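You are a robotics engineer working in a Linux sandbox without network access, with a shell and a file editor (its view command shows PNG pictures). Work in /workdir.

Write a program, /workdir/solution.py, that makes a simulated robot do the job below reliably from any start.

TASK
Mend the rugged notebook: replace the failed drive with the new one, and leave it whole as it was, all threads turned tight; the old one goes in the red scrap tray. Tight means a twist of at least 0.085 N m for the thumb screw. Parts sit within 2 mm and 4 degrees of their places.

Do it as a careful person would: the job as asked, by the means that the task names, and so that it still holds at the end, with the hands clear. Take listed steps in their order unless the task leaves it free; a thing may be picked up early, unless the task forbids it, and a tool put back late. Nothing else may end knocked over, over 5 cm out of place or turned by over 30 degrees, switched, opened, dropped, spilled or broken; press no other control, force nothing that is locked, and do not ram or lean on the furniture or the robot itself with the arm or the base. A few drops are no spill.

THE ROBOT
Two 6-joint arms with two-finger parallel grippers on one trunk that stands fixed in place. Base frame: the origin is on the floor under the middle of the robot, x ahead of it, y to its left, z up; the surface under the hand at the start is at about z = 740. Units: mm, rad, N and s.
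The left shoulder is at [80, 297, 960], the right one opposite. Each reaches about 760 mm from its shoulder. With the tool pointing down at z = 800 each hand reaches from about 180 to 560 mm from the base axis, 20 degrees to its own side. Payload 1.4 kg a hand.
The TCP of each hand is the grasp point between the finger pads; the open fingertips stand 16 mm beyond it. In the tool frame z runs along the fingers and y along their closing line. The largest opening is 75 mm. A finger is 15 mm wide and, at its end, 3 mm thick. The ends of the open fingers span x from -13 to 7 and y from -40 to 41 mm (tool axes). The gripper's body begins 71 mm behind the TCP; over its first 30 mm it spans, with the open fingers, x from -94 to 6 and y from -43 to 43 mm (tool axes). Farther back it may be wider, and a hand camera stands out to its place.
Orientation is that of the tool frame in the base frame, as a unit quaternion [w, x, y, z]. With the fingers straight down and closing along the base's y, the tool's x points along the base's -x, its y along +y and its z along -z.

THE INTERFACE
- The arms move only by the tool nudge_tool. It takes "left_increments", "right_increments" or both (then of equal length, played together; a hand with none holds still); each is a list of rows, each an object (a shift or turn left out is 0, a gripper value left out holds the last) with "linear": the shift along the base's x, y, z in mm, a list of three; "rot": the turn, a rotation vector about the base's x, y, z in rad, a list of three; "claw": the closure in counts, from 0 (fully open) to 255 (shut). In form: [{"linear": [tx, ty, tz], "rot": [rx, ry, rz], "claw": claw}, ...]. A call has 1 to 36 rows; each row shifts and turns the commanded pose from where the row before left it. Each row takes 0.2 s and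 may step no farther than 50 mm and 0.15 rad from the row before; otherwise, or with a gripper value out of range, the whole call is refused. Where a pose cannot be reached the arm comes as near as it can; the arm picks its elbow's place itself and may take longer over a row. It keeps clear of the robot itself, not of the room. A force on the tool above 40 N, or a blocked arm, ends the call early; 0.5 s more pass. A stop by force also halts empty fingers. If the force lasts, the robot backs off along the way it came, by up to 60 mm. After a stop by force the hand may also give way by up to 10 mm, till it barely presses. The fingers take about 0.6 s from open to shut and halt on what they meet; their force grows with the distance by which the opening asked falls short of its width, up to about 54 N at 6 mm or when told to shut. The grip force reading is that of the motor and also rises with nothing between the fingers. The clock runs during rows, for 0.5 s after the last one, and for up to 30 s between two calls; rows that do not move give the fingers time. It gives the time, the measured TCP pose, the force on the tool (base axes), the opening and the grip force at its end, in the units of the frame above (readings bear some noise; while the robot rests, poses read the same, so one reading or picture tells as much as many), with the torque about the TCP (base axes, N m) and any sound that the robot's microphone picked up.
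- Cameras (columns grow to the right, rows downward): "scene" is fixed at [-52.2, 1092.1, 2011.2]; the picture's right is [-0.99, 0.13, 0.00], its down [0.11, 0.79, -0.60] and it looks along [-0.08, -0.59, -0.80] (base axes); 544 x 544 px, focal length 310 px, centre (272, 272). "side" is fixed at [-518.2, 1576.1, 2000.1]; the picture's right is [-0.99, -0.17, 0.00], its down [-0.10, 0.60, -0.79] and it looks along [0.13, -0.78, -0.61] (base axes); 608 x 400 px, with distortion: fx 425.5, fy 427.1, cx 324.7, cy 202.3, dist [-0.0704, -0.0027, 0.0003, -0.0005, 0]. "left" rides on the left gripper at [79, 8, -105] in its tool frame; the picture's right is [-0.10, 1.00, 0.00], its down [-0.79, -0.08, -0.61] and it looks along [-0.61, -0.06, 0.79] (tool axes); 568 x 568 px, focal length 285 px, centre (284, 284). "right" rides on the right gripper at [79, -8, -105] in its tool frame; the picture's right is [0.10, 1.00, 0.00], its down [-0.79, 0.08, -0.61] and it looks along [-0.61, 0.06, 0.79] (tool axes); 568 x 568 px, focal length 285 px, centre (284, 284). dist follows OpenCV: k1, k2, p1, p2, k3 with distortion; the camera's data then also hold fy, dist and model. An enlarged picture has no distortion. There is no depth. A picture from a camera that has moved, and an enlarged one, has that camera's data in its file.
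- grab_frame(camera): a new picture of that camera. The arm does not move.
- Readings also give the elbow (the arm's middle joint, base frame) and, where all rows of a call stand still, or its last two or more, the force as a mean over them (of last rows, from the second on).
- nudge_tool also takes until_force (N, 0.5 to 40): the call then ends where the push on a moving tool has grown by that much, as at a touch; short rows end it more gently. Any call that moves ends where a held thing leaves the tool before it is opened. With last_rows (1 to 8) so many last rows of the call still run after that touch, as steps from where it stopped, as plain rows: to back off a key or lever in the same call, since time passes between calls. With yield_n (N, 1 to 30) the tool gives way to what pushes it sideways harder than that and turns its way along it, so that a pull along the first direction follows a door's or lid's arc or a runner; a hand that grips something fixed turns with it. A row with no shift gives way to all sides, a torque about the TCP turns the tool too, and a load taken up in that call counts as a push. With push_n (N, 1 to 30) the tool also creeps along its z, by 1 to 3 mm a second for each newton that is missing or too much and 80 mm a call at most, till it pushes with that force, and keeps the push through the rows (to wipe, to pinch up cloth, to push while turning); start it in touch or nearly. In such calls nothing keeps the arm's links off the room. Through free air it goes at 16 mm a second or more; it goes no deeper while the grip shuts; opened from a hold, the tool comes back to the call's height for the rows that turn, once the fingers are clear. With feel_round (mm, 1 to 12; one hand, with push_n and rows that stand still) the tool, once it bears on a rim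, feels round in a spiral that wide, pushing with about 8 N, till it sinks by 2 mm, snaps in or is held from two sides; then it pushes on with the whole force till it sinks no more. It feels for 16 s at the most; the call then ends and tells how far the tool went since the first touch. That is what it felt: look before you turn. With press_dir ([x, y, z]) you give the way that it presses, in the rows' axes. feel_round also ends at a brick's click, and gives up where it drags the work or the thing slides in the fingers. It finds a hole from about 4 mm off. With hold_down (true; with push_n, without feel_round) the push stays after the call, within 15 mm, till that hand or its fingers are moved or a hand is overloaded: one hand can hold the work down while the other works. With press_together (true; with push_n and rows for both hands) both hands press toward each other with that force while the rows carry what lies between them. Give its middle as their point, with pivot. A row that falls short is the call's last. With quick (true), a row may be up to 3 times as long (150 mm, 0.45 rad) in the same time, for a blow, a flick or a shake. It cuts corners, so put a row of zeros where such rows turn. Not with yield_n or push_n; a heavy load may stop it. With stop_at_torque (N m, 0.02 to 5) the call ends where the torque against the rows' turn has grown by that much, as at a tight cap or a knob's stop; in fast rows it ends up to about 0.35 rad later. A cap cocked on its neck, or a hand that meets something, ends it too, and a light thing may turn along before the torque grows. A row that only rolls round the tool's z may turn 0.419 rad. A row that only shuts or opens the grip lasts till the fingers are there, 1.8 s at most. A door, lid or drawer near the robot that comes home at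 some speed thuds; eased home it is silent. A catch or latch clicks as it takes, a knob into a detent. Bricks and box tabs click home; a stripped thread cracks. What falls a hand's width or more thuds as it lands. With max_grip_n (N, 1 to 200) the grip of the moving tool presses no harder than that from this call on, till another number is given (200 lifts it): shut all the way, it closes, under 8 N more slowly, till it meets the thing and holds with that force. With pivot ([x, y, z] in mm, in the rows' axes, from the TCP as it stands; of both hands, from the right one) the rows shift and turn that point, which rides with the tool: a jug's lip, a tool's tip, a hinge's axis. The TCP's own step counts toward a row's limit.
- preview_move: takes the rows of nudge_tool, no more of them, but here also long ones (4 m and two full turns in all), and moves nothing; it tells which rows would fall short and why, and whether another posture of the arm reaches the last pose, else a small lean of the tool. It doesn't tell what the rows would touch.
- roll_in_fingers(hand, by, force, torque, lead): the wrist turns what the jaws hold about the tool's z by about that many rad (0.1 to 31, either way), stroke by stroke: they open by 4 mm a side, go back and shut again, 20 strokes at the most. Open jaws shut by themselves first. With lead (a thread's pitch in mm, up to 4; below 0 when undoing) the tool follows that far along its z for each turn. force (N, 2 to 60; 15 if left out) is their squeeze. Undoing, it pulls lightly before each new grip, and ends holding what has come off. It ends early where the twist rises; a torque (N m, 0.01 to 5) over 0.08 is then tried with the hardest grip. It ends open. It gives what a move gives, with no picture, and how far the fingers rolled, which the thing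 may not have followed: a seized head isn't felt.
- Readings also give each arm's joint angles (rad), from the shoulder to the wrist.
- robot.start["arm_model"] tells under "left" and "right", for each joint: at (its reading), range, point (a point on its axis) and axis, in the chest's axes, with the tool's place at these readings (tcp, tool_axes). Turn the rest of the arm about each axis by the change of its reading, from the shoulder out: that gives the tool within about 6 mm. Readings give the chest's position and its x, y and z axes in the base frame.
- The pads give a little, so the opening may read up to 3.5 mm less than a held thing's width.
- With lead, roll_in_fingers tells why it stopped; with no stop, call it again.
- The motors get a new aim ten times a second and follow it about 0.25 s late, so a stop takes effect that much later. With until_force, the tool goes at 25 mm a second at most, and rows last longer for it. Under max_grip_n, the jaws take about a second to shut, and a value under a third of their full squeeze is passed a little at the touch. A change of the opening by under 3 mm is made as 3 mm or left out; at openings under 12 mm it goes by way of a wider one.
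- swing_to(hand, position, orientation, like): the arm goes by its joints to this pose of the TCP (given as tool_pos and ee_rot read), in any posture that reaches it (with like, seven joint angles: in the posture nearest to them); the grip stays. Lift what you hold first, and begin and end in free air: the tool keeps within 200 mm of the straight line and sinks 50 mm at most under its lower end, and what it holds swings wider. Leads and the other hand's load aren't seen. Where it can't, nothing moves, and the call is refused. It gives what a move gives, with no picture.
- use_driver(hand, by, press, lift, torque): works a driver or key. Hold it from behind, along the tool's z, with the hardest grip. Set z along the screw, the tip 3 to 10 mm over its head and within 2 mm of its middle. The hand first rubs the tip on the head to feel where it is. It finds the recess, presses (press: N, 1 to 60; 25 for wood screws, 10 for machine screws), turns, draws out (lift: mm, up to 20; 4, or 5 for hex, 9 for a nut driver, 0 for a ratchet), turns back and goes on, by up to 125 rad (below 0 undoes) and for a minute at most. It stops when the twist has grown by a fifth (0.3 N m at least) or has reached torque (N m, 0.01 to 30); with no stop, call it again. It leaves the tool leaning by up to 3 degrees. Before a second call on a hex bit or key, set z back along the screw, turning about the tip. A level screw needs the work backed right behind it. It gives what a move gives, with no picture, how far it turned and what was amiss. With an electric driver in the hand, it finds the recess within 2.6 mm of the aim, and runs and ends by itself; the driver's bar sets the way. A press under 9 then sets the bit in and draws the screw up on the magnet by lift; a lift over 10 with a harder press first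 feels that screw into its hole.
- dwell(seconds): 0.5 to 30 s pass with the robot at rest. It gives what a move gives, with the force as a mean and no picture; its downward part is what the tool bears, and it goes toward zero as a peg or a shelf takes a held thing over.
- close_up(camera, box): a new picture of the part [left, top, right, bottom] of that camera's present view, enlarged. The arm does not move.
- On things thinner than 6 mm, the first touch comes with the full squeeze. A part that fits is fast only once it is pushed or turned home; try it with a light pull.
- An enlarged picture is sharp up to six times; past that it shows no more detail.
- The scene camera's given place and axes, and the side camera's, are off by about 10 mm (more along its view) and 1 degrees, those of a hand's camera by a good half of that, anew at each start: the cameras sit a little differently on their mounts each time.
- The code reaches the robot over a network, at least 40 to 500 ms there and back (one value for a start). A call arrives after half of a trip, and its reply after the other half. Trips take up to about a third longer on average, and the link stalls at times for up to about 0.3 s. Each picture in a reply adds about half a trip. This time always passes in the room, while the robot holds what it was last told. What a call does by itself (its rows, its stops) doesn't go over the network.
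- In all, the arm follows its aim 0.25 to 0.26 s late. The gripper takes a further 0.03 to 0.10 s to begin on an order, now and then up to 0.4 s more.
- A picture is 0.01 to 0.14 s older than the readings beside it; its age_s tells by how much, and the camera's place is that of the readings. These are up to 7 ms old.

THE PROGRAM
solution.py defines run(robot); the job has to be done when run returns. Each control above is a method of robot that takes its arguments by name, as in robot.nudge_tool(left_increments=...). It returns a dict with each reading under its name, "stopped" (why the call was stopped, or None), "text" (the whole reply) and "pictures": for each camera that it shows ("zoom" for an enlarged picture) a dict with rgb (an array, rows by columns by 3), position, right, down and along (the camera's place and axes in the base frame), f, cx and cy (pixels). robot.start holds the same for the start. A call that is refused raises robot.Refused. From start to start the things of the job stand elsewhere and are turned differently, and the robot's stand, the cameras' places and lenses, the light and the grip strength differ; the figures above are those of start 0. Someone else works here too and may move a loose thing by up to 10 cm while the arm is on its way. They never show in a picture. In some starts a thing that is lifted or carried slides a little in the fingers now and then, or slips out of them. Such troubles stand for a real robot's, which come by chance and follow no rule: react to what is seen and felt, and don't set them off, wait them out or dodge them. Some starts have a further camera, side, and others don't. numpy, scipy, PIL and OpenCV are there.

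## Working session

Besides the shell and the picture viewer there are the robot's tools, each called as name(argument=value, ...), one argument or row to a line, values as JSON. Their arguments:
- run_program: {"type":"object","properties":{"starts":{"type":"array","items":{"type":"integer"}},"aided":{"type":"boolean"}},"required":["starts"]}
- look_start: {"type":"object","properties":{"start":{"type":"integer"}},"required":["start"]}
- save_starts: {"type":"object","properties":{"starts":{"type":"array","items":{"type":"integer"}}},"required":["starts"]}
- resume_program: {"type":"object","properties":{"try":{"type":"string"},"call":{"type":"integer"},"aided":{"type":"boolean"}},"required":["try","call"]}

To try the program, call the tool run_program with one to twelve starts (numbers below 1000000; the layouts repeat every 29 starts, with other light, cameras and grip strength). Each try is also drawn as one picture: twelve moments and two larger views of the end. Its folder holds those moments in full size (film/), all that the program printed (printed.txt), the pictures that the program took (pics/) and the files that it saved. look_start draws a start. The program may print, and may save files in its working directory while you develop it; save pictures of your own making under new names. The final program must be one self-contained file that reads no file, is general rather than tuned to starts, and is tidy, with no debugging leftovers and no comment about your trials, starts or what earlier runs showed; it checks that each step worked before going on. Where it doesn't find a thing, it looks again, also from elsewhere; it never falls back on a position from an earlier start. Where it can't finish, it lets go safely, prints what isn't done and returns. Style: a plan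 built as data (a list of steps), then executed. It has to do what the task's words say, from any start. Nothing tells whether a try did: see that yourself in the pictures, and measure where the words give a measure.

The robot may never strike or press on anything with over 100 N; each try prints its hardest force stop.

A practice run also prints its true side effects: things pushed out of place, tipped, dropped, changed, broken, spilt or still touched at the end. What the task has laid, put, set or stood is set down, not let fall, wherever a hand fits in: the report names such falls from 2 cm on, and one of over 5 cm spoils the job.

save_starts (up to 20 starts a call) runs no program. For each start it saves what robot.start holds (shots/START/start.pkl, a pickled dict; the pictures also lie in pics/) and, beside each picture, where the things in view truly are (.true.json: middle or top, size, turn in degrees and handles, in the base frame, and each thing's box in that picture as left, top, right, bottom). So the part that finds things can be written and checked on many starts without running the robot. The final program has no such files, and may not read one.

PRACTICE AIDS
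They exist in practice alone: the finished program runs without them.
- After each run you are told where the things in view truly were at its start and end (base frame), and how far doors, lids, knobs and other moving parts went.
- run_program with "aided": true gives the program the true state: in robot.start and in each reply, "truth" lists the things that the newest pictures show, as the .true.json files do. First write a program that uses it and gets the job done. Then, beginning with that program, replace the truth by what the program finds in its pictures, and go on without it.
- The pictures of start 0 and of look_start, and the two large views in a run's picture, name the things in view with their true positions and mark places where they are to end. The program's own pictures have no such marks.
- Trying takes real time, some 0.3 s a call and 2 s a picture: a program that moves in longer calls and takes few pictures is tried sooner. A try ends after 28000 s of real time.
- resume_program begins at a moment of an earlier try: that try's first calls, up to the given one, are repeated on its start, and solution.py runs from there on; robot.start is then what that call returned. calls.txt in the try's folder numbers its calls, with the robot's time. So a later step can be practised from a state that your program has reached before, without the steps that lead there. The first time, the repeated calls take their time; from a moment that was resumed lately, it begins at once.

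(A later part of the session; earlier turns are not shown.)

```bash
cd /workdir && sed -n 1,290p src/job.py
```

```text
# ---------------------------------------------------------------- the skills

QUARTER = np.pi / 2
PITCH, THREAD = 0.7, 5.0        # of a thumb screw: mm a turn, and how far it runs in at most
LOOSE, HEAD = 4.2, 12.8         # how high it stands when it is free, and its width in the jaws
LIGHT, FIRM = 22, 200           # squeezes, N
TIGHT = 0.085 + 0.07            # N m: the twist that is asked for, and the wrist's friction
SWIVELS = (0, 0.3, -0.3, 0.6, -0.6)
DRIVE_GRIPS = (0, 0, 10.8), [(-QUARTER, 5.2), (QUARTER, 5.2), (0, 22), (np.pi, 22)]
GRIPS = {   # the spot that the fingertips reach down to; for each way of taking the thing, the hand's yaw and the width
    "battery": ((0, 0, 19.8), [(-QUARTER, 51.6), (QUARTER, 51.6)]),
    "cover": ((0, 0, 4.8), [(-QUARTER, 11.6), (QUARTER, 11.6)]),
    "caddy": ((0, -39.4, 13.2), [(0, 5), (np.pi, 5)]),
    "old drive": DRIVE_GRIPS, "new drive": DRIVE_GRIPS,
    **dict.fromkeys(HOLES, ((0, 0, 1), [(yaw, HEAD) for yaw in SWIVELS]))}
TILTS = (0.25, 0.35, 0.45, 0.0, 0.55, 0.65, 0.72, 0.8, 0.87)
ENTRY = {   # how far over its seat a part first meets it, and how far over it the part may rest till it is pressed home
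    "battery": (18.5, 8), "cover": (5.5, 2.5), "caddy": (10, 2.5), "new drive": (6.5, 3)}
SINK = {"block": 8, "notebook": 3.8}    # how far a loose screw sinks into a hole
CLIPPED = ("battery", "old drive", "new drive")
RIM = (-52, -131, 46)       # where the other hand holds the notebook down
LEFT_AREA, RIGHT_AREA = (-60, 200), (-140, -220)    # beside the notebook: where parts wait, where they change hands
SAFE = BENCH + 75
ATTEMPTS = 5


class Unseen(Trouble):
    """A picture doesn't show a thing where it should be."""

    def __init__(self, part, hand):
        super().__init__(f"I don't see the {part.name} where it should be")
        self.part, self.hand = part, hand


def pinching(spot, yaw, tilt):
    """The tool pose whose fingertips reach down to a spot and close on what stands on it."""
    T = pointing((0, 0, 0), yaw, tilt)
    T[:3, 3] = np.array(spot) - [*apply(T, (0.5, 0, 12.5))[:2], apply(T, [(6, 0, 16), (-6, 0, 16)])[:, 2].min()]
    return T


class Job(World):

    # -- getting about

    def held(self, hand):
        return next((part for part in self.parts.values() if part.hand is hand), None)

    def fly(self, hand, T, opening=None):
        """Goes to pose T over everything that stands on the bench."""
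        part = self.held(hand)
        low = apply(part.at, part.corners) if part else np.array([(0, 0, 20)])
        ends = [raised(end, max(SAFE - apply(end, low)[:, 2].min(), 0)) for end in (hand.pose, T)]
        stops = [stop for stop, before in zip([*ends, T], [hand.pose, *ends]) if norm(gap(stop, before) * [1, 1, 1, 99, 99, 99]) > 2]
        hand.travel(*stops, speed=110 if part else 170, opening=opening)

    def retire(self, hand):
        """Takes a hand out of the other's way."""
        T = pointing((310, 420 * hand.side, 980), 0, 0.2)
        if norm(gap(T, hand.pose)[:3]) > 30:
            self.fly(hand, T)

    def hover(self, hand, place, height=240, yaw=0.0, tilt=0.05):
        """Brings a hand high over a place on the bench, or as near to that as it can, leaning toward the place."""
        T = pointing((max(place[0] - 30, 260), place[1], BENCH + height), yaw, tilt)
        bearing = hand.bearing(T)
        nearer = [placed(*place[:2], BENCH, bearing) @ pointing((-30 - 300 * lean, 0, height), 0, lean) for lean in (0.2, 0.35, 0.5, 0.7)]
        self.retire(hand.other)
        self.fly(hand, next(filter(hand.reaches, [T, *nearer]), nearer[-1]))

    def see(self, hand, *needed):
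        for part in self.look(hand, *needed):
            raise Unseen(part, hand)

    def align(self, hand, part, aim, within, **where):
        """Looks and corrects in turn till the tool is at the pose that aim() gives."""
        for _ in range(4):
            before = aim()
            self.see(hand, part)
            was = hand.links
            miss = hand.settle(aim(), within, **where)
            note("  align", miss, gap(aim(), hand.pose) * DEG)
            if np.abs(hand.links - was).max() < 0.01 and norm(gap(aim(), before)[:3]) < 1:
                return

    # -- finding

    def calibrate(self, hand):
        """Finds how the camera truly sits on the gripper, from the fingertips before the wall."""
        for height, tilt in ((1080, 1.15), (1120, 1.25), (1150, 1.05)):
            hand.travel(pointing((380, 300 * hand.side, height), 0, tilt), speed=200)
            rays, tips = [], []
            for opening in (25, OPEN):
                hand.drive([], opening=opening, still=3)
                view = View(self.robot.close_up(camera=hand.name, box=[150, 130, 430, 410])["pictures"]["zoom"])
                rays += [view.rays(pixel)[:2] for pixel in fingertips(view)]
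                tips += [(6, side * (hand.opening / 2 + 1.57), 15.5) for side in (-1, 1)]

            def misses(step):
                at = apply(inv(moved(hand.mount, step)), tips)
                return np.r_[1400 * (at[:, :2] / at[:, 2:] - rays).ravel(), step[:3] / 6, step[3:] / 0.01]

            fit = least_squares(misses, np.zeros(6)) if len(rays) == len(tips) else None
            note("calibrate", fit and fit.cost, fit and fit.x * DEG)
            if fit and fit.cost < 20:
                hand.mount = moved(hand.mount, fit.x)
                return
        raise Trouble(f"I don't see the {hand.name} fingertips")

    def find(self, part, hand, place, within=300, levels=(BENCH,), poses=()):
        """Looks for a thing round a place, from one side after the other."""
        for offset in ((0, 0), (70, 0), (0, 110), (0, -110), (-70, 0), (120, 100), (120, -100)):
            self.hover(hand, np.add(place[:2], offset))
            if self.spot(part, hand, place, within, levels, poses):
                return
        raise Trouble(f"I don't find the {part.name}")

    def survey(self):
        for hand in self.hands:
            self.calibrate(hand)
        self.notebook.at = pose()
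        for name in SEATS.keys() - {"new drive"}:
            self.seat(self.parts[name], Site(self.notebook, SEATS[name]))
        self.find(self.notebook, self.left, (410, 190))
        for hand, place, *how in ((self.left, (20, 0, 0), 160, 0, 0.2), (self.left, (30, 20, 0), 120, -QUARTER, 0.25),
                                  (self.right, (-70, -130, 0), 190, 0.7, 0.3), (self.right, (-10, -120, 0), 110, 0.7, 0.7)):
            self.hover(hand, apply(self.notebook.at, place), *how)
            self.see(hand, self.notebook)

    def sites(self, hand, area, part, yaws):
        """Yields free places on the bench for a thing, the nearest to an area first; looks farther if need be."""
        middle, bare = apply(self.notebook.at, (*area, 0)), 0
        for ahead, aside in ((0, 50), (110, 110), (0, 160)):
            self.hover(hand, middle + (ahead, aside * hand.side, 0))
            points, seen = self.bare(hand, self.view(hand))
            bare, found = bare | seen, []
            if part.base is self.bench:
                bare[part.covers(points, 10)] = 1
            for yaw in yaws:
                outline = apply(placed(0, 0, 0, yaw), part.corners + 12 * np.sign(part.corners))[:, :2] / CELL + 40
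                kernel = cv2.fillConvexPoly(np.zeros((81, 81), np.uint8), cv2.convexHull(np.int32(outline.round())), 1)
                free = points[::3, ::3][cv2.erode(bare, kernel)[::3, ::3] > 0]
                found += [(norm(at - middle), placed(*at[:2], 0, yaw + yaw_of(self.notebook.at))) for at in free]
            note("sites", len(found))
            yield from (Site(self.bench, T) for _, T in sorted(found, key=lambda pair: pair[0])[:200])

    # -- taking

    def grips(self, part, hand, T):
        """The ways (the tool's pose on the thing, the width) in which a hand can hold a thing that is at pose T."""
        spot, ways = GRIPS[part.name]
        for tilts in (TILTS[:4], TILTS[4:]):
            for (yaw, width), tilt in product(ways, tilts):
                if self.reaches(hand, T @ pinching(spot, yaw, tilt)):
                    yield pinching(spot, yaw, tilt), width

    def reaches(self, hand, T):
        """Whether a hand can come down to pose T, clear of the things round it."""
        clear = not any(part.nears(apply(T, HULL)) for part in self.parts.values() if part.base or part is self.bench)
        return clear and hand.reaches(T) and hand.solve(raised(T, 65))[1] < 4.5 and intrusion(raised(T, 65)) <= 0

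    def route(self, part, hands, sites, start=None):
        """The hand, the grip, its width and the first of these sites to which it can take a thing; None if there is none."""
        for hand in hands:
            grips = list(self.grips(part, hand, part.at if start is None else start))
            for site in sites if grips else ():
                for grip, width in grips:
                    if self.reaches(hand, site.base.at @ site.at @ grip):
                        return hand, grip, width, site
        return None

    def sockets(self, base, T):
        """The sites for a screw at pose T on a thing: turned so that it faces the left arm, or more and more aside."""
        facing = self.left.bearing(base.at @ T) - yaw_of(base.at @ T)
        return [Site(base, T @ placed(0, 0, 0, facing + yaw)) for yaw in SWIVELS]

    def grasp(self, part, hand, grip, width):
        self.retire(hand.other)
        self.fly(hand, raised(part.at @ grip, 60), OPEN)
        self.see(hand, part)
        hand.travel(raised(part.at @ grip, 20), speed=70)
        self.align(hand, part, lambda: raised(part.at @ grip, 18), 1.0)
        hand.press(part.at @ grip, 0 if part.name in HOLES else 1, 25, width + 12)
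        hand.arrive(part.at @ grip, 2.5)
        note("  at grip", gap(hand.pose, part.at @ grip) * DEG, hand.force)
        if part.name in HOLES:
            self.look(hand)
        hand.jaws(0, LIGHT if part.name in HOLES else FIRM)
        note("  shut", hand.opening, gap(hand.pose, part.at @ grip) * DEG)
        require(-3.5 < hand.opening - width < 1.5, f"the fingers have missed the {part.name}")
        self.attach(part, hand)
        hand.heard = ""
        if part.hidden:
            self.define(part, pose(gap(part.at, inv(grip))[:3] * [1, 0, 1]) @ inv(grip), 0, np.zeros(6), hand)
            note("  in hand", gap(part.at, inv(grip))[:3])
        else:
            self.look(hand)

    def lift(self, part):
        """Lifts a thing that should be free; one that is still held isn't forced."""
        hand, start = part.hand, part.hand.pose
        if part.origin.base is self.notebook:
            hand.drive(hand.line(raised(start, 16), 20), 0, still=2)
            note("  lifted", gap(hand.pose, start) * DEG, hand.force)
            if hand.pose[2, 3] < start[2, 3] + 4:
                hand.press(start, 0)
                self.release(part, part.origin)
                if part.name in HOLES:
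                    self.undo(part.name)
                raise Trouble(f"the {part.name} doesn't come up")
        hand.drive(hand.line(raised(start, 35), 30), 0, still=1)
        hand.expect_load(2)

    def pull(self, part):
        """Pulls a clipped part straight up, while the other hand holds the notebook down."""
        hand, other = part.hand, part.hand.other
        hold = pinching(RIM, other.bearing(self.notebook.at @ pose(RIM)) - yaw_of(self.notebook.at) - 0.1, 0.85)
        other.jaws(0)
        self.fly(other, self.notebook.at @ moved(hold, (-30, -35, 40)))
        self.look(other)
        other.travel(raised(self.notebook.at @ hold, 12), raised(self.notebook.at @ hold, 7), speed=60)
        other.settle(raised(self.notebook.at @ hold, 5), 2.5)
        other.press(self.notebook.at @ hold, 20)
        note("  holding", gap(other.pose, self.notebook.at @ hold) * DEG, other.force)
        start = hand.pose
        try:
            hand.drive(hand.line(raised(start, 65), 25), 0, still=2)
            note("  pulled", gap(hand.pose, start) * DEG, hand.force)
            if hand.pose[2, 3] < start[2, 3] + 40:
                hand.press(start, 0)
                raise Trouble(f"the {part.name} doesn't come out")
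        finally:
            other.press(self.notebook.at @ hold, 0, start=20)
            other.travel(raised(self.notebook.at @ hold, 12), self.notebook.at @ moved(hold, (-30, -35, 40)), speed=80)
            self.retire(other)
            self.loosen(self.notebook, 1)
        hand.expect_load(2)

    # -- putting

    def holding(self, part, site, height=0):
        """The tool's pose with a held thing so high over a site."""
        return raised(site.base.at @ site.at, height) @ inv(part.at)

    def release(self, part, site):
        hand = part.hand
        self.rest(part, site.base, site.at[2, 3])
        self.withdraw(hand)

    def withdraw(self, hand):
        hand.jaws(hand.opening + 13)
        hand.expect_load(0)
        hand.drive(hand.line(raised(hand.pose, 25), 50), still=1)
        hand.travel(raised(hand.pose, 25), opening=OPEN)

    def put(self, part, site):
        """Sets a held thing down."""
        hand = part.hand
        self.fly(hand, self.holding(part, site, 45))
        self.see(hand, part, *({site.base} - {self.bench}))
        hand.travel(self.holding(part, site, 25), speed=50)
        self.look(hand)
        hand.settle(self.holding(part, site, 22), 2, point=part.at[:3, 3])
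        hand.press(self.holding(part, site), 2, 25)
        note("  put", gap(hand.pose, self.holding(part, site)) * DEG, hand.force)
        require(gap(hand.pose, self.holding(part, site))[2] < 6, f"the {part.name} doesn't come down to its place")
        self.release(part, site)
        self.see(hand, part)

    def offset(self, part, seat):
        """How far a part lies beside a seat, and how high over it its highest corner is."""
        T = inv(seat.base.at @ seat.at) @ part.pose
        note("  offset", gap(T, pose()) * DEG, apply(T, part.corners)[:, 2].max())
        return norm(T[:2, 3]), apply(T, part.corners)[:, 2].max()

    def depth(self, part, seat):
        """How far a held part, which may have nudged what it goes into, has still to go down."""
        self.loosen(seat.base, 1 if part.name in HOLES else 0.2)
        self.look(part.hand)
        return self.offset(part, seat)[1]

    def lower(self, part, seat):
        """Lowers a held part into its seat."""
        hand, (entry, proud) = part.hand, ENTRY[part.name]
        self.fly(hand, self.holding(part, seat, entry + 25))
        self.see(hand, seat.base, part)
        for _ in range(6):
            hand.travel(self.holding(part, seat, entry + 4), speed=40)
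            self.align(hand, part, lambda: self.holding(part, seat, entry + 3), 0.7,
                       span=np.abs(part.corners).max(), point=part.at[:3, 3])
```

```bash
cd /workdir && sed -n 290,560p src/job.py; cat e.py build.py
```

```text
                       span=np.abs(part.corners).max(), point=part.at[:3, 3])
            hand.press(self.holding(part, seat, entry - 4), 1, 15)
            if self.depth(part, seat) < entry - 1.5:
                hand.press(self.holding(part, seat), 3, 15)
                if self.depth(part, seat) < proud:
                    return
        raise Trouble(f"the {part.name} doesn't go into its seat")

    def probe(self, screw, site, depth):
        """Lets a held screw down onto a site, and so much deeper if it can; tells how far it still had to go."""
        hand, point, end = screw.hand, screw.at[:3, 3], Site(site.base, raised(site.at, -depth))
        way = hand.sweep(point) / hand.sweep(point)[2]
        hand.travel(moved(self.holding(screw, site), 6 * way), speed=40)
        self.align(hand, screw, lambda: moved(self.holding(screw, site), 5 * way), 0.5, span=7, point=point, way=way)
        hand.dip(gap(screw.pose, site.base.at @ site.at)[2] + 2, point)
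        hand.press(self.holding(screw, end), 3, 15)
        return self.depth(screw, end)

    def plant(self, screw, seat):
        """Sticks a held screw into a hole. A touch beside that first tells how far it stands out of the fingers."""
        hand, entry = screw.hand, SINK[seat.base.name]
        self.fly(hand, self.holding(screw, seat, entry + 25))
        self.see(hand, seat.base)
        height = self.probe(screw, Site(seat.base, moved(seat.at, (0, -7, entry))), 0)
        require(abs(height) < 6, f"the {screw.name} doesn't stand upright in the fingers")
        screw.at = inv(hand.pose) @ raised(screw.pose, -height)
        ahead = np.cross((seat.at @ inv(screw.at))[:3, 1], (0, 0, 1))
        for shift in (0, 1.2, -1.2, 0, 2.4, -2.4):
            if self.probe(screw, Site(seat.base, moved(seat.at, shift * ahead + (0, 0, entry))), entry) < entry / 2:
                return
        raise Trouble(f"the {screw.name} doesn't go into its hole")

    def click(self, part, seat):
        """Presses a clip-in part till it is heard to snap home, or else withstands a light pull."""
        hand = part.hand
        for force in (16, 24, 31):
            hand.press(self.holding(part, seat), force)
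            note("  pressed", force, gap(hand.pose, self.holding(part, seat)) * DEG, hand.force, hand.heard)
            hand.press(self.holding(part, seat), 0, start=force)
            if "snap" in hand.heard:
                return
        start = hand.pose
        hand.drive(hand.line(raised(start, 8), 20), 0, still=2)
        note("  tried", gap(hand.pose, start) * DEG, hand.force)
        require(hand.pose[2, 3] < start[2, 3] + 3, f"the {part.name} doesn't snap home")
        hand.press(start, 0)

    def insert(self, part, seat):
        hand = part.hand
        if "snap" not in hand.heard:
            (self.plant if part.name in HOLES else self.lower)(part, seat)
            if part.name in CLIPPED:
                self.click(part, seat)
        self.release(part, seat)
        self.loosen(seat.base, 0.5)
        self.see(hand, part)
        beside, over = self.offset(part, seat)
        require(beside < (2 if seat.base is self.notebook else 3.5) and over < 2, f"the {part.name} doesn't sit in its place")

    def carry(self, part, hands, sites):
        """Takes a thing to the first of these sites that suits; goes on with one that is on its way already."""
        if part.hand is None:
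            route = self.route(part, hands, sites)
            require(route, f"I find no way for the {part.name}")
            hand, grip, width, part.goal = route
            note("route", part.name, hand.name, width, np.arccos(-grip[2, 2]), part.goal.base.name, part.goal.at[:3, 3], yaw_of(part.goal.at))
            clipped = part.name in CLIPPED and self.seated(part, 10)
            self.grasp(part, hand, grip, width)
            (self.pull if clipped else self.lift)(part)
        (self.insert if part.goal.base.name in SINK else self.put)(part, part.goal)

    def seated(self, part, within):
        """Whether a part lies this near to its seat in the notebook."""
        return part.base is self.notebook and norm(gap(part.at, self.notebook.at @ SEATS[part.name])[:3]) < within

    def deliver(self, part, sites, last):
        """Takes a thing to one of these sites; where no hand can do that alone, the last hand takes over on the bench."""
        hands = [self.left] if part.base is self.notebook or last is self.left else self.hands
        if part.goal.base is self.bench if part.hand else not self.route(part, hands, sites):
            stops = self.sites(self.right, RIGHT_AREA, part, np.arange(-1.5, 1.6, 0.5))
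            self.carry(part, [last.other], (stop for stop in stops if self.route(part, [last], sites, stop.base.at @ stop.at)))
            hands = [last]
        self.carry(part, hands, sites)

    # -- screws

    def stroke(self, hand, seat):
        """The tilt, and the yaws from and to, with which the hand turns a screw farthest in one stroke."""
        bearing, best = hand.bearing(seat) - yaw_of(seat), (0,)
        for tilt in (0.25, 0.35, 0.45, 0.55, 0.65, 0.72):
            ends = []
            for way in SIDES:
                yaws = bearing + way * np.arange(0, 1.55, 0.1)
                ends += list(takewhile(lambda yaw: hand.reaches(seat @ pinching((0, 0, 20), yaw, tilt)), yaws))[-1:]
            if ends:
                best = max(best, (ends[0] - ends[1] - 1.5 * tilt, tilt, ends[1], ends[0]))
        require(best[0] > 0, "a screw is out of reach")
        return best[1:]

    def work(self, screw, way):
        """Turns a thumb screw, stroke by stroke: out till it is free (way 1), or in till it is tight (way -1)."""
        hand = self.left
        self.retire(self.right)
        tilt, *ends = self.stroke(hand, self.notebook.at @ SEATS[screw.name])
        begin, end = ends[::way]
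        note("stroke", tilt, begin, end)

        def grip(yaw, height):
            return self.notebook.at @ SEATS[screw.name] @ pinching((0, 0, 1 + height), yaw, tilt)

        def arc(first, last, height, pace, hop=0):
            shares = np.linspace(0, 1, int(abs(last - first) / pace) + 2)[1:]
            return hand.track(grip(first + (last - first) * s, height + hop * abs(np.sin(np.pi * s)) ** 0.5) for s in shares)

        def inspect(first, *others):
            halfway = self.sockets(self.notebook, raised(SEATS[screw.name], THREAD / 2))[0]
            self.seat(screw, halfway, (0.7, 0.7, 3, 0.05, 0.05, 0.01))
            hand.travel(grip(first, 24), opening=50)
            for last, yaw in zip((first, *others), others):
                self.see(hand, self.notebook)
                hand.drive(arc(last, yaw, 24, 0.28), still=3, quick=True)
            self.see(hand, screw)
            note("  screw", gap(screw.at, self.notebook.at @ SEATS[screw.name]) * DEG, truths())
            return (inv(self.notebook.at @ SEATS[screw.name]) @ screw.at)[2, 3]

        def turn(height, squeeze, share=1.0):
            quick, last = bool(0.3 < height < THREAD - 1.2), begin + share * (end - begin)
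            hand.arrive(grip(begin, height), 2.8)
            hand.drive(arc(begin, last, height, 0.28 if quick else 0.14), 2.5, 0, still=1, max_grip_n=squeeze, quick=quick)
            width, twist = hand.opening, hand.torque[2]
            note("  turn" if way > 0 else "  screwed", height, squeeze, width, twist, gap(hand.pose, grip(last, height))[:3])
            require(abs(width - HEAD) < 2, f"the fingers have missed the {screw.name}")
            hand.drive(arc(last, begin, height, 0.28, 3), opening=26, still=1, quick=True)
            note("     back", gap(hand.pose, grip(begin, height))[:3])
            return twist

        self.fly(hand, grip(end, 24))
        height = np.clip(inspect(end, (begin + end) / 2, begin) * (1 if way > 0 else 1.4), 0, THREAD)
        strokes = int(((THREAD - height if way > 0 else height) / PITCH + 0.3) * 2 * np.pi / abs(end - begin)) + 1
        hand.settle(grip(begin, 20), 1.2)
        hand.drive(hand.line(grip(begin, height), 30), opening=26, still=1)
        if way > 0:
            turn(height, FIRM, 0.6)
        for _ in range(strokes):
            height = np.clip(height + (end - begin) / 2 / np.pi * PITCH, 0, THREAD)
            turn(height, LIGHT)
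        if way < 0:
            hard = (share for share in (0.6, 0.7, 0.8) * 4 if turn(0, FIRM, share) > TIGHT)
            require(next(hard, None) and next(hard, None), f"the {screw.name} doesn't get tight")
        hand.drive(hand.line(grip(begin, 24), 50), still=1)
        height = inspect(begin, end)
        require(height > THREAD / 2 if way > 0 else height < 1.5, f"the {screw.name} hasn't run its whole way")

    # -- the steps of the plan

    def undo(self, name):
        self.work(self.parts[name], 1)

    def tighten(self, name):
        screw = self.parts[name]
        if not self.seated(screw, THREAD + 3):
            self.deliver(screw, self.sockets(self.notebook, raised(SEATS[name], LOOSE)), self.left)
        self.work(screw, -1)

    def stow(self, name):
        self.carry(self.parts[name], [self.left], self.sockets(self.parts["block"], placed(0, HOLES[name], 16)))

    def remove(self, name):
        self.carry(self.parts[name], [self.left], self.sites(self.left, LEFT_AREA, self.parts[name], (QUARTER, 0)))

    def stack(self, name, other):
        spots = [placed(0, y, 3.6, yaw) for yaw in (-QUARTER, 0, QUARTER, np.pi) for y in (75, -75)]
        self.carry(self.parts[name], [self.left], [Site(self.parts[other], T) for T in spots])

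    def seek(self, name, place):
        self.find(self.parts[name], self.right, apply(self.notebook.at, (*place, 0)))

    def install(self, name):
        self.deliver(self.parts[name], [Site(self.notebook, SEATS[name])], self.left)

    def scrap(self, name):
        spots = [Site(self.parts["tray"], placed(x, y, 4, yaw)) for x, y in ((0, 0), (-11, -14), (11, 14)) for yaw in (0, np.pi)]
        self.deliver(self.parts[name], spots, self.right)

    def finish(self):
        """Sets back what a hand still holds, and takes both hands clear."""
        for hand in sorted(self.hands, key=lambda hand: hand.pose[2, 3]):
            part = self.held(hand)
            if part:
                self.fly(hand, self.holding(part, part.origin, 25))
                hand.press(self.holding(part, part.origin), 2)
                self.release(part, part.origin)
            elif hand.pose[2, 3] < SAFE:
                self.withdraw(hand)
            self.retire(hand)

    # -- mishaps

    def recover(self, trouble):
        """Frees the hands, and looks for what has slipped out of them or isn't where it was."""
        for hand in self.hands:
            part = self.held(hand)
            if part and hand.opening < 2:
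                self.drop(part)
            elif part and norm(gap(hand.pose, self.holding(part, part.origin))[:3]) < 6:
                self.release(part, part.origin)
            elif not part and hand.pose[2, 3] < SAFE:
                self.withdraw(hand)
        if isinstance(trouble, Unseen) and not trouble.part.hand:
            part, hand = trouble.part, trouble.hand
            if part.base is self.notebook:
                self.find(self.notebook, hand, self.notebook.at[:3, 3], 150)
            if part.base is not self.notebook or part.name in GRIPS and self.look(hand, part):
                self.find(part, hand, part.at[:3, 3], 150, {BENCH, round(part.at[2, 3] / 3 - BENCH / 3) * 3 + BENCH})

    def drop(self, part):
        """Looks for a thing that has slipped out of the fingers, below where that happened."""
        hand, fell, origin = part.hand, part.pose, part.origin.base.at @ part.origin.at
        self.suppose(part, placed(*fell[:2, 3], BENCH, yaw_of(fell)), hand, True)
        self.withdraw(hand)
        middle = (fell[:3, 3] + origin[:3, 3]) / 2
        self.find(part, hand, middle, norm(fell[:3, 3] - middle) + 80, (BENCH + 10, BENCH + 38), [raised(origin, 3)])

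    def attempt(self, action, *arguments):
        """Does a step of the plan, anew after each mishap; tells whether it is done."""
        trouble = None
        for _ in range(ATTEMPTS):
            try:
                if trouble:
                    self.recover(trouble)
                action(self, *arguments)
                return True
            except (Trouble, self.robot.Refused, np.linalg.LinAlgError) as mishap:
                print(mishap)
                mark(self, f"trouble{Spy.n}")
                trouble = mishap
        return False


PLAN = [
    ("find the notebook", Job.survey),
    ("find the screw block", Job.seek, "block", (-25, -265)),
    ("take out the battery", Job.remove, "battery"),
    ("undo the cover's left screw", Job.undo, "left screw"),
    ("put it in the block", Job.stow, "left screw"),
    ("undo the cover's right screw", Job.undo, "right screw"),
    ("put it in the block", Job.stow, "right screw"),
    ("take off the cover", Job.remove, "cover"),
    ("undo the caddy's screw", Job.undo, "inner screw"),
    ("put it in the block", Job.stow, "inner screw"),
    ("take off the caddy and lay it on the cover", Job.stack, "caddy", "cover"),
    ("find the new drive", Job.seek, "new drive", (-140, -280)),
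    ("find the scrap tray", Job.seek, "tray", (60, -300)),
    ("put the failed drive in the tray", Job.scrap, "old drive"),
    ("fit the new drive", Job.install, "new drive"),
    ("fit the caddy", Job.install, "caddy"),
    ("fit the caddy's screw and tighten it", Job.tighten, "inner screw"),
    ("fit the cover", Job.install, "cover"),
    ("fit the cover's left screw and tighten it", Job.tighten, "left screw"),
    ("fit the cover's right screw and tighten it", Job.tighten, "right screw"),
    ("fit the battery", Job.install, "battery"),
]
def main(job):
    steps(job,0); step(job,'fin','finish',Job.finish)
# build.py [try mark] : src + devhead + e.py -> solution.py (dev); e.py defines main(job)
import sys,pickle,base64,zlib,os
SRC=['head','model0','geom','model','hand','vision','world','job']
def source(): return '\n\n'.join(open(f'/workdir/src/{f}.py').read() for f in SRC if os.path.exists(f'/workdir/src/{f}.py'))
if __name__=='__main__':
    s=source()+'\n\n'+open('/workdir/devhead.py').read()+open('/workdir/ehead.py').read()+open('/workdir/e.py').read(); state='None'
    if len(sys.argv)>2:
        d=pickle.load(open(f'/workdir/runs/{sys.argv[1]}/log.pkl','rb'))['marks'][sys.argv[2]]; print('resume at call',d['n'])
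        state=repr(base64.b64encode(zlib.compress(pickle.dumps(d))))
    s+=f'''
STATE={state}
def run(robot):
    robot=Spy(robot)
    job=load(robot,pickle.loads(zlib.decompress(base64.b64decode(STATE)))) if STATE else Job(robot)
    try: main(job)
    except Exception:
        import traceback; print(traceback.format_exc())
    mark(job,'end'); flush()
'''
    compile(s,'solution.py','exec'); open('/workdir/solution.py','w').write(s)
```

```bash
cd /workdir && cat devhead.py ehead.py dev.py rep.sh ev.sh; python build.py && wc solution.py; nproc
```

```text
import pickle, base64, zlib, time
np.set_printoptions(precision=2, suppress=True, linewidth=220)
def _f(a):
    if isinstance(a, dict): return ' '.join(f'{getattr(k,"name",k)}:{_f(v)}' for k, v in a.items())
    if isinstance(a, (float, np.floating)): return f'{a:.2f}'
    return str(a)
class Spy:
    n = 0
    log = []
    def __init__(s, robot): s._r = robot; s.start = robot.start; s.Refused = robot.Refused
    def __getattr__(s, k):
        def call(**kw):
            r = getattr(s._r, k)(**kw); Spy.n += 1
            Spy.log.append((Spy.n, k, kw, {a: b for a, b in r.items() if a != 'pictures'}))
            if r.get('stopped'): note('STOP', r['stopped'][:150])
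            extra = [a for a in r if 'sound' in a or 'out of reach' in a or 'heard' in a]
            if extra: note('EXTRA', {a: r[a] for a in extra})
            return r
        return call
import builtins
NOTES = []
def note(*a): NOTES.append(' '.join([f'[{Spy.n}]', *map(_f, a)]))
def print(*a, **k): NOTES.append(' '.join(map(str, a))); builtins.print(*[str(x)[-120:] for x in a], **k)
def dump(job, small=False):
    job.age(); doubt=job.doubt; k=len(ERROR_SPREAD)
    if small:
        M=block_diag(job.left.sway(), job.right.sway(), np.eye(job.size-2*k)); doubt=M@doubt@M.T
    hs = [{k: v for k, v in h.__dict__.items() if k not in ('robot', 'other')} for h in job.hands]
    ps = {n: {**{k: v for k, v in p.__dict__.items() if k not in ('boxes', 'rows', 'hand', 'slot', 'base', 'body', 'corners', 'origin', 'goal')}, 'sites': [x and (x.base.name, x.at) for x in (p.origin, p.goal)], 'base': p.base and p.base.name, 'hand': p.hand and p.hand.name, 'slot': p.slot} for n, p in job.parts.items()}
    return pickle.loads(pickle.dumps(dict(n=Spy.n, hands=hs, parts=ps, doubt=doubt, small=small, memo=getattr(job, 'memo', None))))
def load(robot, d, cls=None):
    job = object.__new__(cls or Job); job.robot = robot; job.hands = []; k=len(ERROR_SPREAD); old=len(d['hands'][0]['error'])==15
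    for h in d['hands']:
        H = object.__new__(Hand); H.__dict__.update(pickle.loads(pickle.dumps(h))); H.robot = robot; job.hands.append(H)
    job.slots = {hand: slice(k * i, k * i + k) for i, hand in enumerate(job.hands)}
    job.parts = {name: Part(name, boxes, slice(2*k + 6 * i, 2*k + 6 + 6 * i)) for i, (name, boxes) in enumerate(SHAPES.items())}
    job.size = 2*k + 6 * len(SHAPES); E=np.eye(k,6,-6) if d.get('small') else np.eye(k)[:,[12,13,14,*range(12)]] if old else np.eye(k)
    M = block_diag(E,E,np.eye(job.size-2*k)); job.doubt = M @ d['doubt'] @ M.T
    if old:
        for H in job.hands: H.error=E@H.error; H.wander=E@H.wander+np.r_[np.zeros(15),ERROR_SPREAD[15:]**2]
    for n, p in d['parts'].items():
        P = job.parts[n]
        P.__dict__.update({k: v for k, v in p.items() if k not in ('hand', 'slot', 'base', 'sites')}); P.origin, P.goal = [x and Site(job.parts[x[0]], x[1]) for x in p.get('sites', [None, None])]; P.base = job.parts.get(p.get('base')); P.hand = {None: None, 'left': job.hands[0], 'right': job.hands[1]}[p['hand']]
    job.left, job.right = job.hands; job.left.other, job.right.other = job.right, job.left; job.bench, job.notebook = job.parts['bench'], job.parts['notebook']
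    job.memo = d.get('memo'); Spy.n = d['n']
    return job
MARKS = {}
SHORT = []
VIEWS = {}
def mark(job, name): MARKS[name] = d = dump(job); d['doubt'] = d['doubt'] if name.isdigit() or 'trouble' in name else None; note('== mark', name)
_view = World.view
def _spied_view(self, hand):
    v = _view(self, hand); VIEWS[Spy.n] = (hand.name, dump(self, True)); return v
World.view = _spied_view
def flush(): open('notes.txt','w').write('\n'.join(NOTES)+'\n'); pickle.dump(dict(log=Spy.log, marks=MARKS, views=VIEWS, short=SHORT), open('log.pkl', 'wb'))
DEG=np.array([1,1,1,57.3,57.3,57.3])
def last(): return Spy.log[-1][3]
def truths(*names):
    for l in Spy.log[::-1]:
        if l[1]=='grab_frame':
            return [(t['name'],t['centre'],t['yaw'],t['tilt']) for t in l[3].get('truth',[]) if 'centre' in t and any(n in t['name'] for n in names or ('screw',)) and 'block' not in t['name'] and 'driver' not in t['name']]
def step(job,k,text,action,*args):
    t=time.process_time(); ok=job.attempt(action,*args); note('#### done' if ok else '#### FAILED',k,text,'cpu',time.process_time()-t,'time',[l[3]['time_s'] for l in Spy.log if 'time_s' in l[3]][-1],truths('drive','caddy','cover','battery','thumb screw')); mark(job,str(k))
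    assert ok
def steps(job,first,stop=99):
    for k,(text,action,*args) in list(enumerate(PLAN))[first:stop]: step(job,k,text,action,*args)
import glob,json,os,sys
from PIL import Image
import build
exec(build.source()); exec(open('/workdir/devhead.py').read()); print=builtins.print
def loadpic(fn):
    c=json.load(open(fn[:-4]+'.json')); c['rgb']=np.array(Image.open(fn).convert('RGB')); return c
def runlog(run): return pickle.load(open(f'/workdir/runs/{run}/log.pkl','rb'))
def save(im,fn='/tmp/a.png'): Image.fromarray(np.ascontiguousarray(im)).save(fn)
def picfile(run,n,log):
    ns=[l[0] for l in log['log'] if l[1] in('grab_frame','close_up')]
    fs=[f for f in sorted(glob.glob(f'/workdir/runs/{run}/pics/*.png'),key=lambda f:int(os.path.basename(f).split('_')[0])) if not os.path.basename(f).startswith('000')]
    return fs[len(fs)-len(ns)+ns.index(n)]
def getview(run,n,log=None):
    log=log or runlog(run); h,d=log['views'][n]; job=load(None,d); hand=job.hands[h=='right']
    v=View(loadpic(picfile(run,n,log)))
    for piece in gripper(hand.opening): v.hide(apply(inv(hand.mount),piece),int(5*v.f/285))
    return job,hand,v
def bright(rgb): return np.clip(255*(np.clip(rgb,0,255)/255)**0.7,0,255).astype(np.uint8)
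def overlay(job,hand,view,k=2,sets=None):
    im=cv2.resize(bright(view.rgb),None,fx=k,fy=k,interpolation=cv2.INTER_CUBIC)
    im[cv2.resize(view.hidden,None,fx=k,fy=k)>0,2]//=2
    sets=sets if sets is not None else [(e,inv(hand.mount)@job.relative(p,hand)[0]) for p,e in job.outline(hand,view).items()]
    for e,T in sets:
        for p,m in zip(e.project(T)[1],e.misses(T,2)[0]):
            col=(255,0,0) if not np.isfinite(m) else (0,255,0) if abs(m)<.6 else (255,200,0)
            cv2.circle(im,tuple(np.round(((p+.5)*k-.5)*16).astype(int)),16,col,-1,cv2.LINE_AA,4)
    return im[::-1,::-1]
def ortho(view,T,z,x0,x1,y0,y1,k=4):
    X,Y=np.meshgrid(np.arange(x1,x0,-1/k),np.arange(y1,y0,-1/k),indexing='ij')
    P=apply(T,np.dstack([X,Y,np.full_like(X,z)])); px=view.pixels(P).astype(np.float32)
    return cv2.remap(bright(view.rgb),px[...,0],px[...,1],cv2.INTER_CUBIC)
def gridded(im,x0,x1,y0,y1,k,grid=10):
    im=im.copy()
    for x in range(int(np.ceil(x0/grid))*grid,x1,grid):
        r=int(round((x1-x)*k)); cv2.putText(im,str(x),(0,r+4),0,.35,(255,0,255))
        for y in range(int(np.ceil(y0/grid))*grid,y1,grid):
            c=int(round((y1-y)*k)); cv2.drawMarker(im,(c,r),(255,0,255),cv2.MARKER_CROSS,4,1)
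    for y in range(int(np.ceil(y0/grid))*grid,y1,grid):
        if k*grid>=35 or y%(2*grid)==0: cv2.putText(im,str(y),(int((y1-y)*k)-10,10),0,.35,(255,0,255))
    return im
#!/bin/bash
# rep.sh run [from-call] : compact log
awk -v n="${2:-0}" '{ if (match($0,/^\[[0-9]+\]/)) c=substr($0,2,RLENGTH-2)+0; if (c>=n) print }' /workdir/runs/$1/notes.txt | grep -v "^\[[0-9]*\]  *\(turn\|back\) \|== mark\|^ *[~^]*$\|t=time.process\|def main\|try: main" | sed "s/thumb screw/S/g; s/service cover/cover/; s/clip-in //; s/rugged //; s/\.0\b//g; s/'//g; s/notebook:/nb:/" | cut -c1-${3:-230}
#!/bin/bash
# ev.sh NNN : events of a batch
for d in /workdir/runs/$1_*; do echo "=== $(basename $d)"; grep -v "^\[" $d/notes.txt | grep -v "^ \|^$\|^Traceback" | cut -c1-150 | uniq -c | head -12; grep "STOP\|FAILED\|blocked\|out of reach\|thud" $d/notes.txt | cut -c1-150 | head -12; grep "#### done" $d/notes.txt | tail -1 | cut -c1-90; done
 1564 10431 83291 solution.py
2
```

run_program(
  starts=[20,4,13,0],
  aided=true,
)

```text
start 20: the program ran to its end; ended at 1038 s after 458 calls; force stops 0; side effects: none; picture: runs/041_start20/film.png
truly, at the start (base frame, mm): service cover middle [511.0, 115.0, 789.0], turned -90.0 degrees; drive middle [352.0, -198.0, 750.0], turned 106.0 degrees; clip-in battery middle [423.0, 115.0, 782.0], turned -90.0 degrees; thumb screw middle [561.0, 203.0, 786.0], turned -90.0 degrees; thumb screw middle [561.0, 27.0, 786.0], turned -90.0 degrees; red scrap tray top [624.0, -175.0, 744.0], turned -76.0 degrees; screw block middle [460.0, -150.0, 748.0], turned -90.0 degrees; white precision screwdriver middle [330.0, 645.0, 747.0], turned -178.0 degrees; blue precision screwdriver middle [372.0, 645.0, 747.0], turned 4.0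 degrees; steel thumb nut middle [331.0, -415.0, 757.0], turned 90.0 degrees; cooler clip middle [379.0, -415.0, 762.0], turned -90.0 degrees; red precision screwdriver middle [422.0, 645.0, 747.0], turned 4.0 degrees; rugged notebook middle [485.0, 115.0, 771.0], turned -90.0 degrees; yellow precision screwdriver middle [471.0, 645.0, 747.0], turned 2.0 degrees; steel thumb nut middle [331.0, -461.0, 757.0], turned 90.0 degrees; cooler clip middle [379.0, -460.0, 762.0], turned -90.0 degrees
truly, at the end (base frame, mm): steel caddy middle [352.0, 465.0, 754.0], turned -90.0 degrees; service cover middle [425.0, 451.0, 746.0], turned 0.0 degrees; drive middle [352.0, -198.0, 750.0], turned 106.0 degrees; clip-in battery middle [416.0, 335.0, 754.0], turned 1.0 degrees; thumb screw middle [459.0, -108.0, 756.0], turned -152.0 degrees; thumb screw middle [459.0, -189.0, 756.0], turned 163.0 degrees; thumb screw middle [459.0, -149.0, 756.0], turned -170.0 degrees; failed drive middle [511.0, 55.0, 771.0], turned -90.0 degrees; red scrap tray top [624.0, -175.0, 744.0], turned -76.0 degrees; steel thumb nut middle [331.0, -415.0, 757.0], turned 90.0 degrees; cooler clip middle [379.0, -415.0, 762.0], turned -90.0 degrees; screw block middle [459.0, -149.0, 748.0], turned -90.0 degrees; steel thumb nut middle [331.0, -461.0, 757.0], turned 90.0 degrees; cooler clip middle [379.0, -460.0, 762.0], turned -90.0 degrees; white precision screwdriver middle [330.0, 645.0, 747.0], turned -178.0 degrees; blue precision screwdriver middle [372.0, 645.0, 747.0], turned 4.0 degrees
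I find no way for the old drive
I find no way for the old drive
I find no way for the old drive
I find no way for the old drive
I find no way for the old drive
      ~~~~^^^^^^^^^^^^^^^^^^^^^^^^^
  File "solution.py", line 1551, in step
    assert ok
           ^^
AssertionError

start 4: the program ran to its end; ended at 873 s after 366 calls; force stops 0; side effects: none; picture: runs/041_start4/film.png
truly, at the start (base frame, mm): service cover middle [561.0, 215.0, 789.0], turned -90.0 degrees; drive middle [376.0, -40.0, 750.0], turned 77.0 degrees; clip-in battery middle [473.0, 215.0, 782.0], turned -90.0 degrees; red scrap tray top [732.0, -58.0, 744.0], turned -87.0 degrees; screw block middle [510.0, -50.0, 748.0], turned -90.0 degrees; steel thumb nut middle [381.0, -315.0, 757.0], turned 90.0 degrees; white precision screwdriver middle [380.0, 745.0, 747.0], turned -178.0 degrees; cooler clip middle [429.0, -315.0, 762.0], turned -90.0 degrees; blue precision screwdriver middle [422.0, 745.0, 747.0], turned 4.0 degrees; steel thumb nut middle [381.0, -361.0, 757.0], turned 90.0 degrees; rugged notebook middle [535.0, 215.0, 771.0], turned -90.0 degrees; cooler clip middle [429.0, -360.0, 762.0], turned -90.0 degrees; red precision screwdriver middle [472.0, 745.0, 747.0], turned 4.0 degrees; parts block middle [405.0, -385.0, 746.0], turned -90.0 degrees
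truly, at the end (base frame, mm): service cover middle [561.0, 215.0, 789.0], turned -90.0 degrees; drive middle [376.0, -40.0, 750.0], turned 77.0 degrees; clip-in battery middle [475.0, 488.0, 754.0], turned 0.0 degrees; thumb screw middle [509.0, -10.0, 756.0], turned 69.0 degrees; thumb screw middle [509.0, -50.0, 756.0], turned 95.0 degrees; red scrap tray top [732.0, -58.0, 744.0], turned -87.0 degrees; steel thumb nut middle [381.0, -407.0, 757.0], turned 90.0 degrees; steel thumb nut middle [381.0, -453.0, 757.0], turned 90.0 degrees; steel thumb nut middle [381.0, -361.0, 757.0], turned 90.0 degrees; beeper middle [429.0, -405.0, 754.0], turned -90.0 degrees; parts block middle [405.0, -385.0, 746.0], turned -90.0 degrees; cooler clip middle [429.0, -360.0, 762.0], turned -90.0 degrees; steel thumb nut middle [381.0, -315.0, 757.0], turned 90.0 degrees; cooler clip middle [429.0, -315.0, 762.0], turned -90.0 degrees; processor pad middle [400.0, -535.0, 746.0], turned -90.0 degrees; blue precision screwdriver middle [422.0, 745.0, 747.0], turned 4.0 degrees
stopped in row 12 (left hand): the held thing left the tool; the commanded pose is now the measured one
stopped in row 12 (left hand): the held thing left the tool; the commanded pose is now the measured one
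I don't see the right screw where it should be
I find no way for the cover
I find no way for the cover
I find no way for the cover
I find no way for the cover
I find no way for the cover
      ~~~~^^^^^^^^^^^^^^^^^^^^^^^^^
  File "solution.py", line 1551, in step
    assert ok
           ^^
AssertionError

start 13: the program ran to its end; ended at 2031 s after 832 calls; force stops 0; side effects: none; picture: runs/041_start13/film.png
truly, at the start (base frame, mm): service cover middle [411.0, 215.0, 789.0], turned -90.0 degrees; drive middle [237.0, -125.0, 750.0], turned 110.0 degrees; clip-in battery middle [323.0, 215.0, 782.0], turned -90.0 degrees; thumb screw middle [461.0, 303.0, 786.0], turned -90.0 degrees; thumb screw middle [461.0, 127.0, 786.0], turned -90.0 degrees; red scrap tray top [474.0, -65.0, 744.0], turned -86.0 degrees; rugged notebook middle [385.0, 215.0, 771.0], turned -90.0 degrees; screw block middle [360.0, -50.0, 748.0], turned -90.0 degrees; red scrap tray middle [474.0, -65.0, 752.0], turned -86.0 degrees; cooler clip middle [279.0, -315.0, 762.0], turned -90.0 degrees; steel thumb nut middle [231.0, -315.0, 757.0], turned 90.0 degrees; notebook leaflet middle [616.0, 317.0, 873.0], turned -90.0 degrees; cooler clip middle [279.0, -360.0, 762.0], turned -90.0 degrees; steel thumb nut middle [231.0, -361.0, 757.0], turned 90.0 degrees; parts block middle [255.0, -385.0, 746.0], turned -90.0 degrees; beeper middle [279.0, -405.0, 754.0], turned -90.0 degrees
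truly, at the end (base frame, mm): service cover middle [411.0, 216.0, 789.0], turned -90.0 degrees; drive middle [411.0, 155.0, 771.0], turned -90.0 degrees; clip-in battery middle [323.0, 215.0, 782.0], turned -90.0 degrees; thumb screw middle [461.0, 128.0, 786.0], turned -180.0 degrees; failed drive middle [473.0, -67.0, 754.0], turned -85.0 degrees; red scrap tray top [474.0, -65.0, 744.0], turned -86.0 degrees; beeper middle [279.0, -405.0, 754.0], turned -90.0 degrees; cooler clip middle [279.0, -360.0, 762.0], turned -90.0 degrees; steel thumb nut middle [231.0, -407.0, 757.0], turned 90.0 degrees; steel thumb nut middle [231.0, -453.0, 757.0], turned 90.0 degrees; parts block middle [255.0, -385.0, 746.0], turned -90.0 degrees; steel thumb nut middle [231.0, -361.0, 757.0], turned 90.0 degrees; cooler clip middle [279.0, -315.0, 762.0], turned -90.0 degrees; steel thumb nut middle [231.0, -315.0, 757.0], turned 90.0 degrees; mainboard middle [435.0, -395.0, 769.0], turned -90.0 degrees; processor pad middle [250.0, -535.0, 746.0], turned -90.0 degrees
stopped in row 11 (left hand): the held thing left the tool; the commanded pose is now the measured one
the left hand has fallen short
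the left hand has fallen short
the left hand has fallen short
the left hand has fallen short

start 0: the program ran to its end; ended at 1455 s after 501 calls; force stops 0; side effects: none; picture: runs/041_start0/film.png
truly, at the start (base frame, mm): service cover middle [561.0, 215.0, 789.0], turned -90.0 degrees; drive middle [396.0, -91.0, 750.0], turned -44.0 degrees; clip-in battery middle [473.0, 215.0, 782.0], turned -90.0 degrees; thumb screw middle [611.0, 303.0, 786.0], turned -90.0 degrees; thumb screw middle [611.0, 127.0, 786.0], turned -90.0 degrees; red scrap tray top [639.0, -67.0, 744.0], turned -78.0 degrees; screw block middle [510.0, -50.0, 748.0], turned -90.0 degrees; steel thumb nut middle [381.0, -315.0, 757.0], turned 90.0 degrees; rugged notebook middle [535.0, 215.0, 771.0], turned -90.0 degrees; cooler clip middle [429.0, -315.0, 762.0], turned -90.0 degrees; steel thumb nut middle [381.0, -361.0, 757.0], turned 90.0 degrees; cooler clip middle [429.0, -360.0, 762.0], turned -90.0 degrees; parts block middle [405.0, -385.0, 746.0], turned -90.0 degrees; steel thumb nut middle [381.0, -407.0, 757.0], turned 90.0 degrees; beeper middle [429.0, -405.0, 754.0], turned -90.0 degrees; red scrap tray middle [639.0, -67.0, 752.0], turned -78.0 degrees
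truly, at the end (base frame, mm): steel caddy middle [401.0, 553.0, 754.0], turned -90.0 degrees; service cover middle [475.0, 538.0, 746.0], turned 0.0 degrees; drive middle [396.0, -91.0, 750.0], turned -44.0 degrees; clip-in battery middle [477.0, 427.0, 754.0], turned 0.0 degrees; thumb screw middle [510.0, -9.0, 756.0], turned -147.0 degrees; thumb screw middle [509.0, -89.0, 756.0], turned 167.0 degrees; thumb screw middle [508.0, -49.0, 756.0], turned -175.0 degrees; failed drive middle [561.0, 155.0, 771.0], turned -90.0 degrees; red scrap tray top [639.0, -67.0, 744.0], turned -78.0 degrees; steel thumb nut middle [381.0, -315.0, 757.0], turned 90.0 degrees; cooler clip middle [429.0, -315.0, 762.0], turned -90.0 degrees; screw block middle [509.0, -49.0, 748.0], turned -90.0 degrees; steel thumb nut middle [381.0, -361.0, 757.0], turned 90.0 degrees; cooler clip middle [429.0, -360.0, 762.0], turned -90.0 degrees; parts block middle [405.0, -385.0, 746.0], turned -90.0 degrees; steel thumb nut middle [381.0, -407.0, 757.0], turned 90.0 degrees
I find no way for the old drive
I find no way for the old drive
I find no way for the old drive
I find no way for the old drive
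I find no way for the old drive
      ~~~~^^^^^^^^^^^^^^^^^^^^^^^^^
  File "solution.py", line 1551, in step
    assert ok
           ^^
AssertionError
```

```bash
cd /workdir; ./ev.sh 041; for s in 20 0; do echo; ./rep.sh 041_start$s 0 | tail -22; done
```

```text
=== 041_start0
      5 I find no way for the old drive
      1 AssertionError
[501] #### FAILED 13 put the failed drive in the tray cpu 217.89 time 1454.50 [('steel caddy', [401.0, 553.0, 754.0], -90.0, 0), ('service cover', [47
[471] #### done 12 find the scrap tray cpu 2.32 time 1209.10 [('steel caddy', [401.0, 553.
=== 041_start13
      1 stopped in row 11 (left hand): the held thing left the tool; the commanded pose is now the measured one
      4 the left hand has fallen short
[386] STOP stopped in row 11 (left hand): the held thing left the tool; the commanded pose is now the measured one
[429] EXTRA left hand out of reach, approached as far as the arm can:row 5 (row 5: the arm would meet the robot's body; short by 5.0 mm and 0.0 rad)
[440] EXTRA left hand out of reach, approached as far as the arm can:row 5 (row 5: the arm would meet the robot's body; short by 6.0 mm and 0.0 rad)
[453] EXTRA left hand out of reach, approached as far as the arm can:row 5 (row 5: the arm would meet the robot's body; short by 7.0 mm and 0.0 rad)
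[462] EXTRA left hand out of reach, approached as far as the arm can:row 6 (row 6: the arm would meet the robot's body; short by 5.0 mm and 0.0 rad)
[471] EXTRA left hand out of reach, approached as far as the arm can:row 4 (row 4: the arm would meet the robot's body; short by 3.0 mm and 0.0 rad)
[473] EXTRA left hand out of reach, approached as far as the arm can:row 3 (row 3: the arm would meet the robot's body; short by 4.0 mm and 0.0 rad)
[832] #### done fin finish cpu 0.02 time 2031.10 [('steel caddy', [411.0, 170.0, 771.0], -
=== 041_start20
      5 I find no way for the old drive
      1 AssertionError
[458] #### FAILED 13 put the failed drive in the tray cpu 11.24 time 1037.90 [('steel caddy', [352.0, 465.0, 754.0], -90.0, 0), ('service cover', [425
[428] #### done 12 find the scrap tray cpu 2.02 time 989.20 [('steel caddy', [352.0, 465.0
=== 041_start4
      2 stopped in row 12 (left hand): the held thing left the tool; the commanded pose is now the measured one
      1 I don't see the right screw where it should be
      5 I find no way for the cover
      1 AssertionError
[43] STOP stopped in row 12 (left hand): the held thing left the tool; the commanded pose is now the measured one
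[77] STOP stopped in row 12 (left hand): the held thing left the tool; the commanded pose is now the measured one
[366] #### FAILED 7 take off the cover cpu 2.13 time 872.10 [('service cover', [561.0, 215.0, 789.0], -90.0, 0), ('drive', [376.0, -40.0, 750.0], 77.0
[336] #### done 6 put it in the block cpu 6.09 time 829.60 [('service cover', [561.0, 215.

[442] sites 0
[444] sites 2
[446] sites 2
I find no way for the old drive
[448] sites 0
[450] sites 2
[452] sites 2
I find no way for the old drive
[454] sites 0
[456] sites 2
[458] sites 2
I find no way for the old drive
[458] #### FAILED 13 put the failed drive in the tray cpu 11.24 time 1037.90 [(steel caddy, [352, 465, 754], -90, 0), (cover, [425, 451, 746], 0, 0), (drive, [352, -198, 750], 106, 0), (battery, [416, 335, 754], 1, 0), (S, [459, -
Traceback (most recent call last):
  File "solution.py", line 1561, in run
  File "solution.py", line 1555, in main
    steps(job,0); step(job,fin,finish,Job.finish)
  File "solution.py", line 1553, in steps
    for k,(text,action,*args) in list(enumerate(PLAN))[first:stop]: step(job,k,text,action,*args)
  File "solution.py", line 1551, in step
    assert ok
AssertionError

[485] sites 0
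[487] sites 63
[489] sites 63
I find no way for the old drive
[491] sites 0
[493] sites 56
[495] sites 56
I find no way for the old drive
[497] sites 0
[499] sites 55
[501] sites 55
I find no way for the old drive
[501] #### FAILED 13 put the failed drive in the tray cpu 217.89 time 1454.50 [(steel caddy, [401, 553, 754], -90, 0), (cover, [475, 538, 746], 0, 0), (drive, [396, -91, 750], -44, 0), (battery, [477, 427, 754], 0, 0), (S, [510, -
Traceback (most recent call last):
  File "solution.py", line 1561, in run
  File "solution.py", line 1555, in main
    steps(job,0); step(job,fin,finish,Job.finish)
  File "solution.py", line 1553, in steps
    for k,(text,action,*args) in list(enumerate(PLAN))[first:stop]: step(job,k,text,action,*args)
  File "solution.py", line 1551, in step
    assert ok
AssertionError
```

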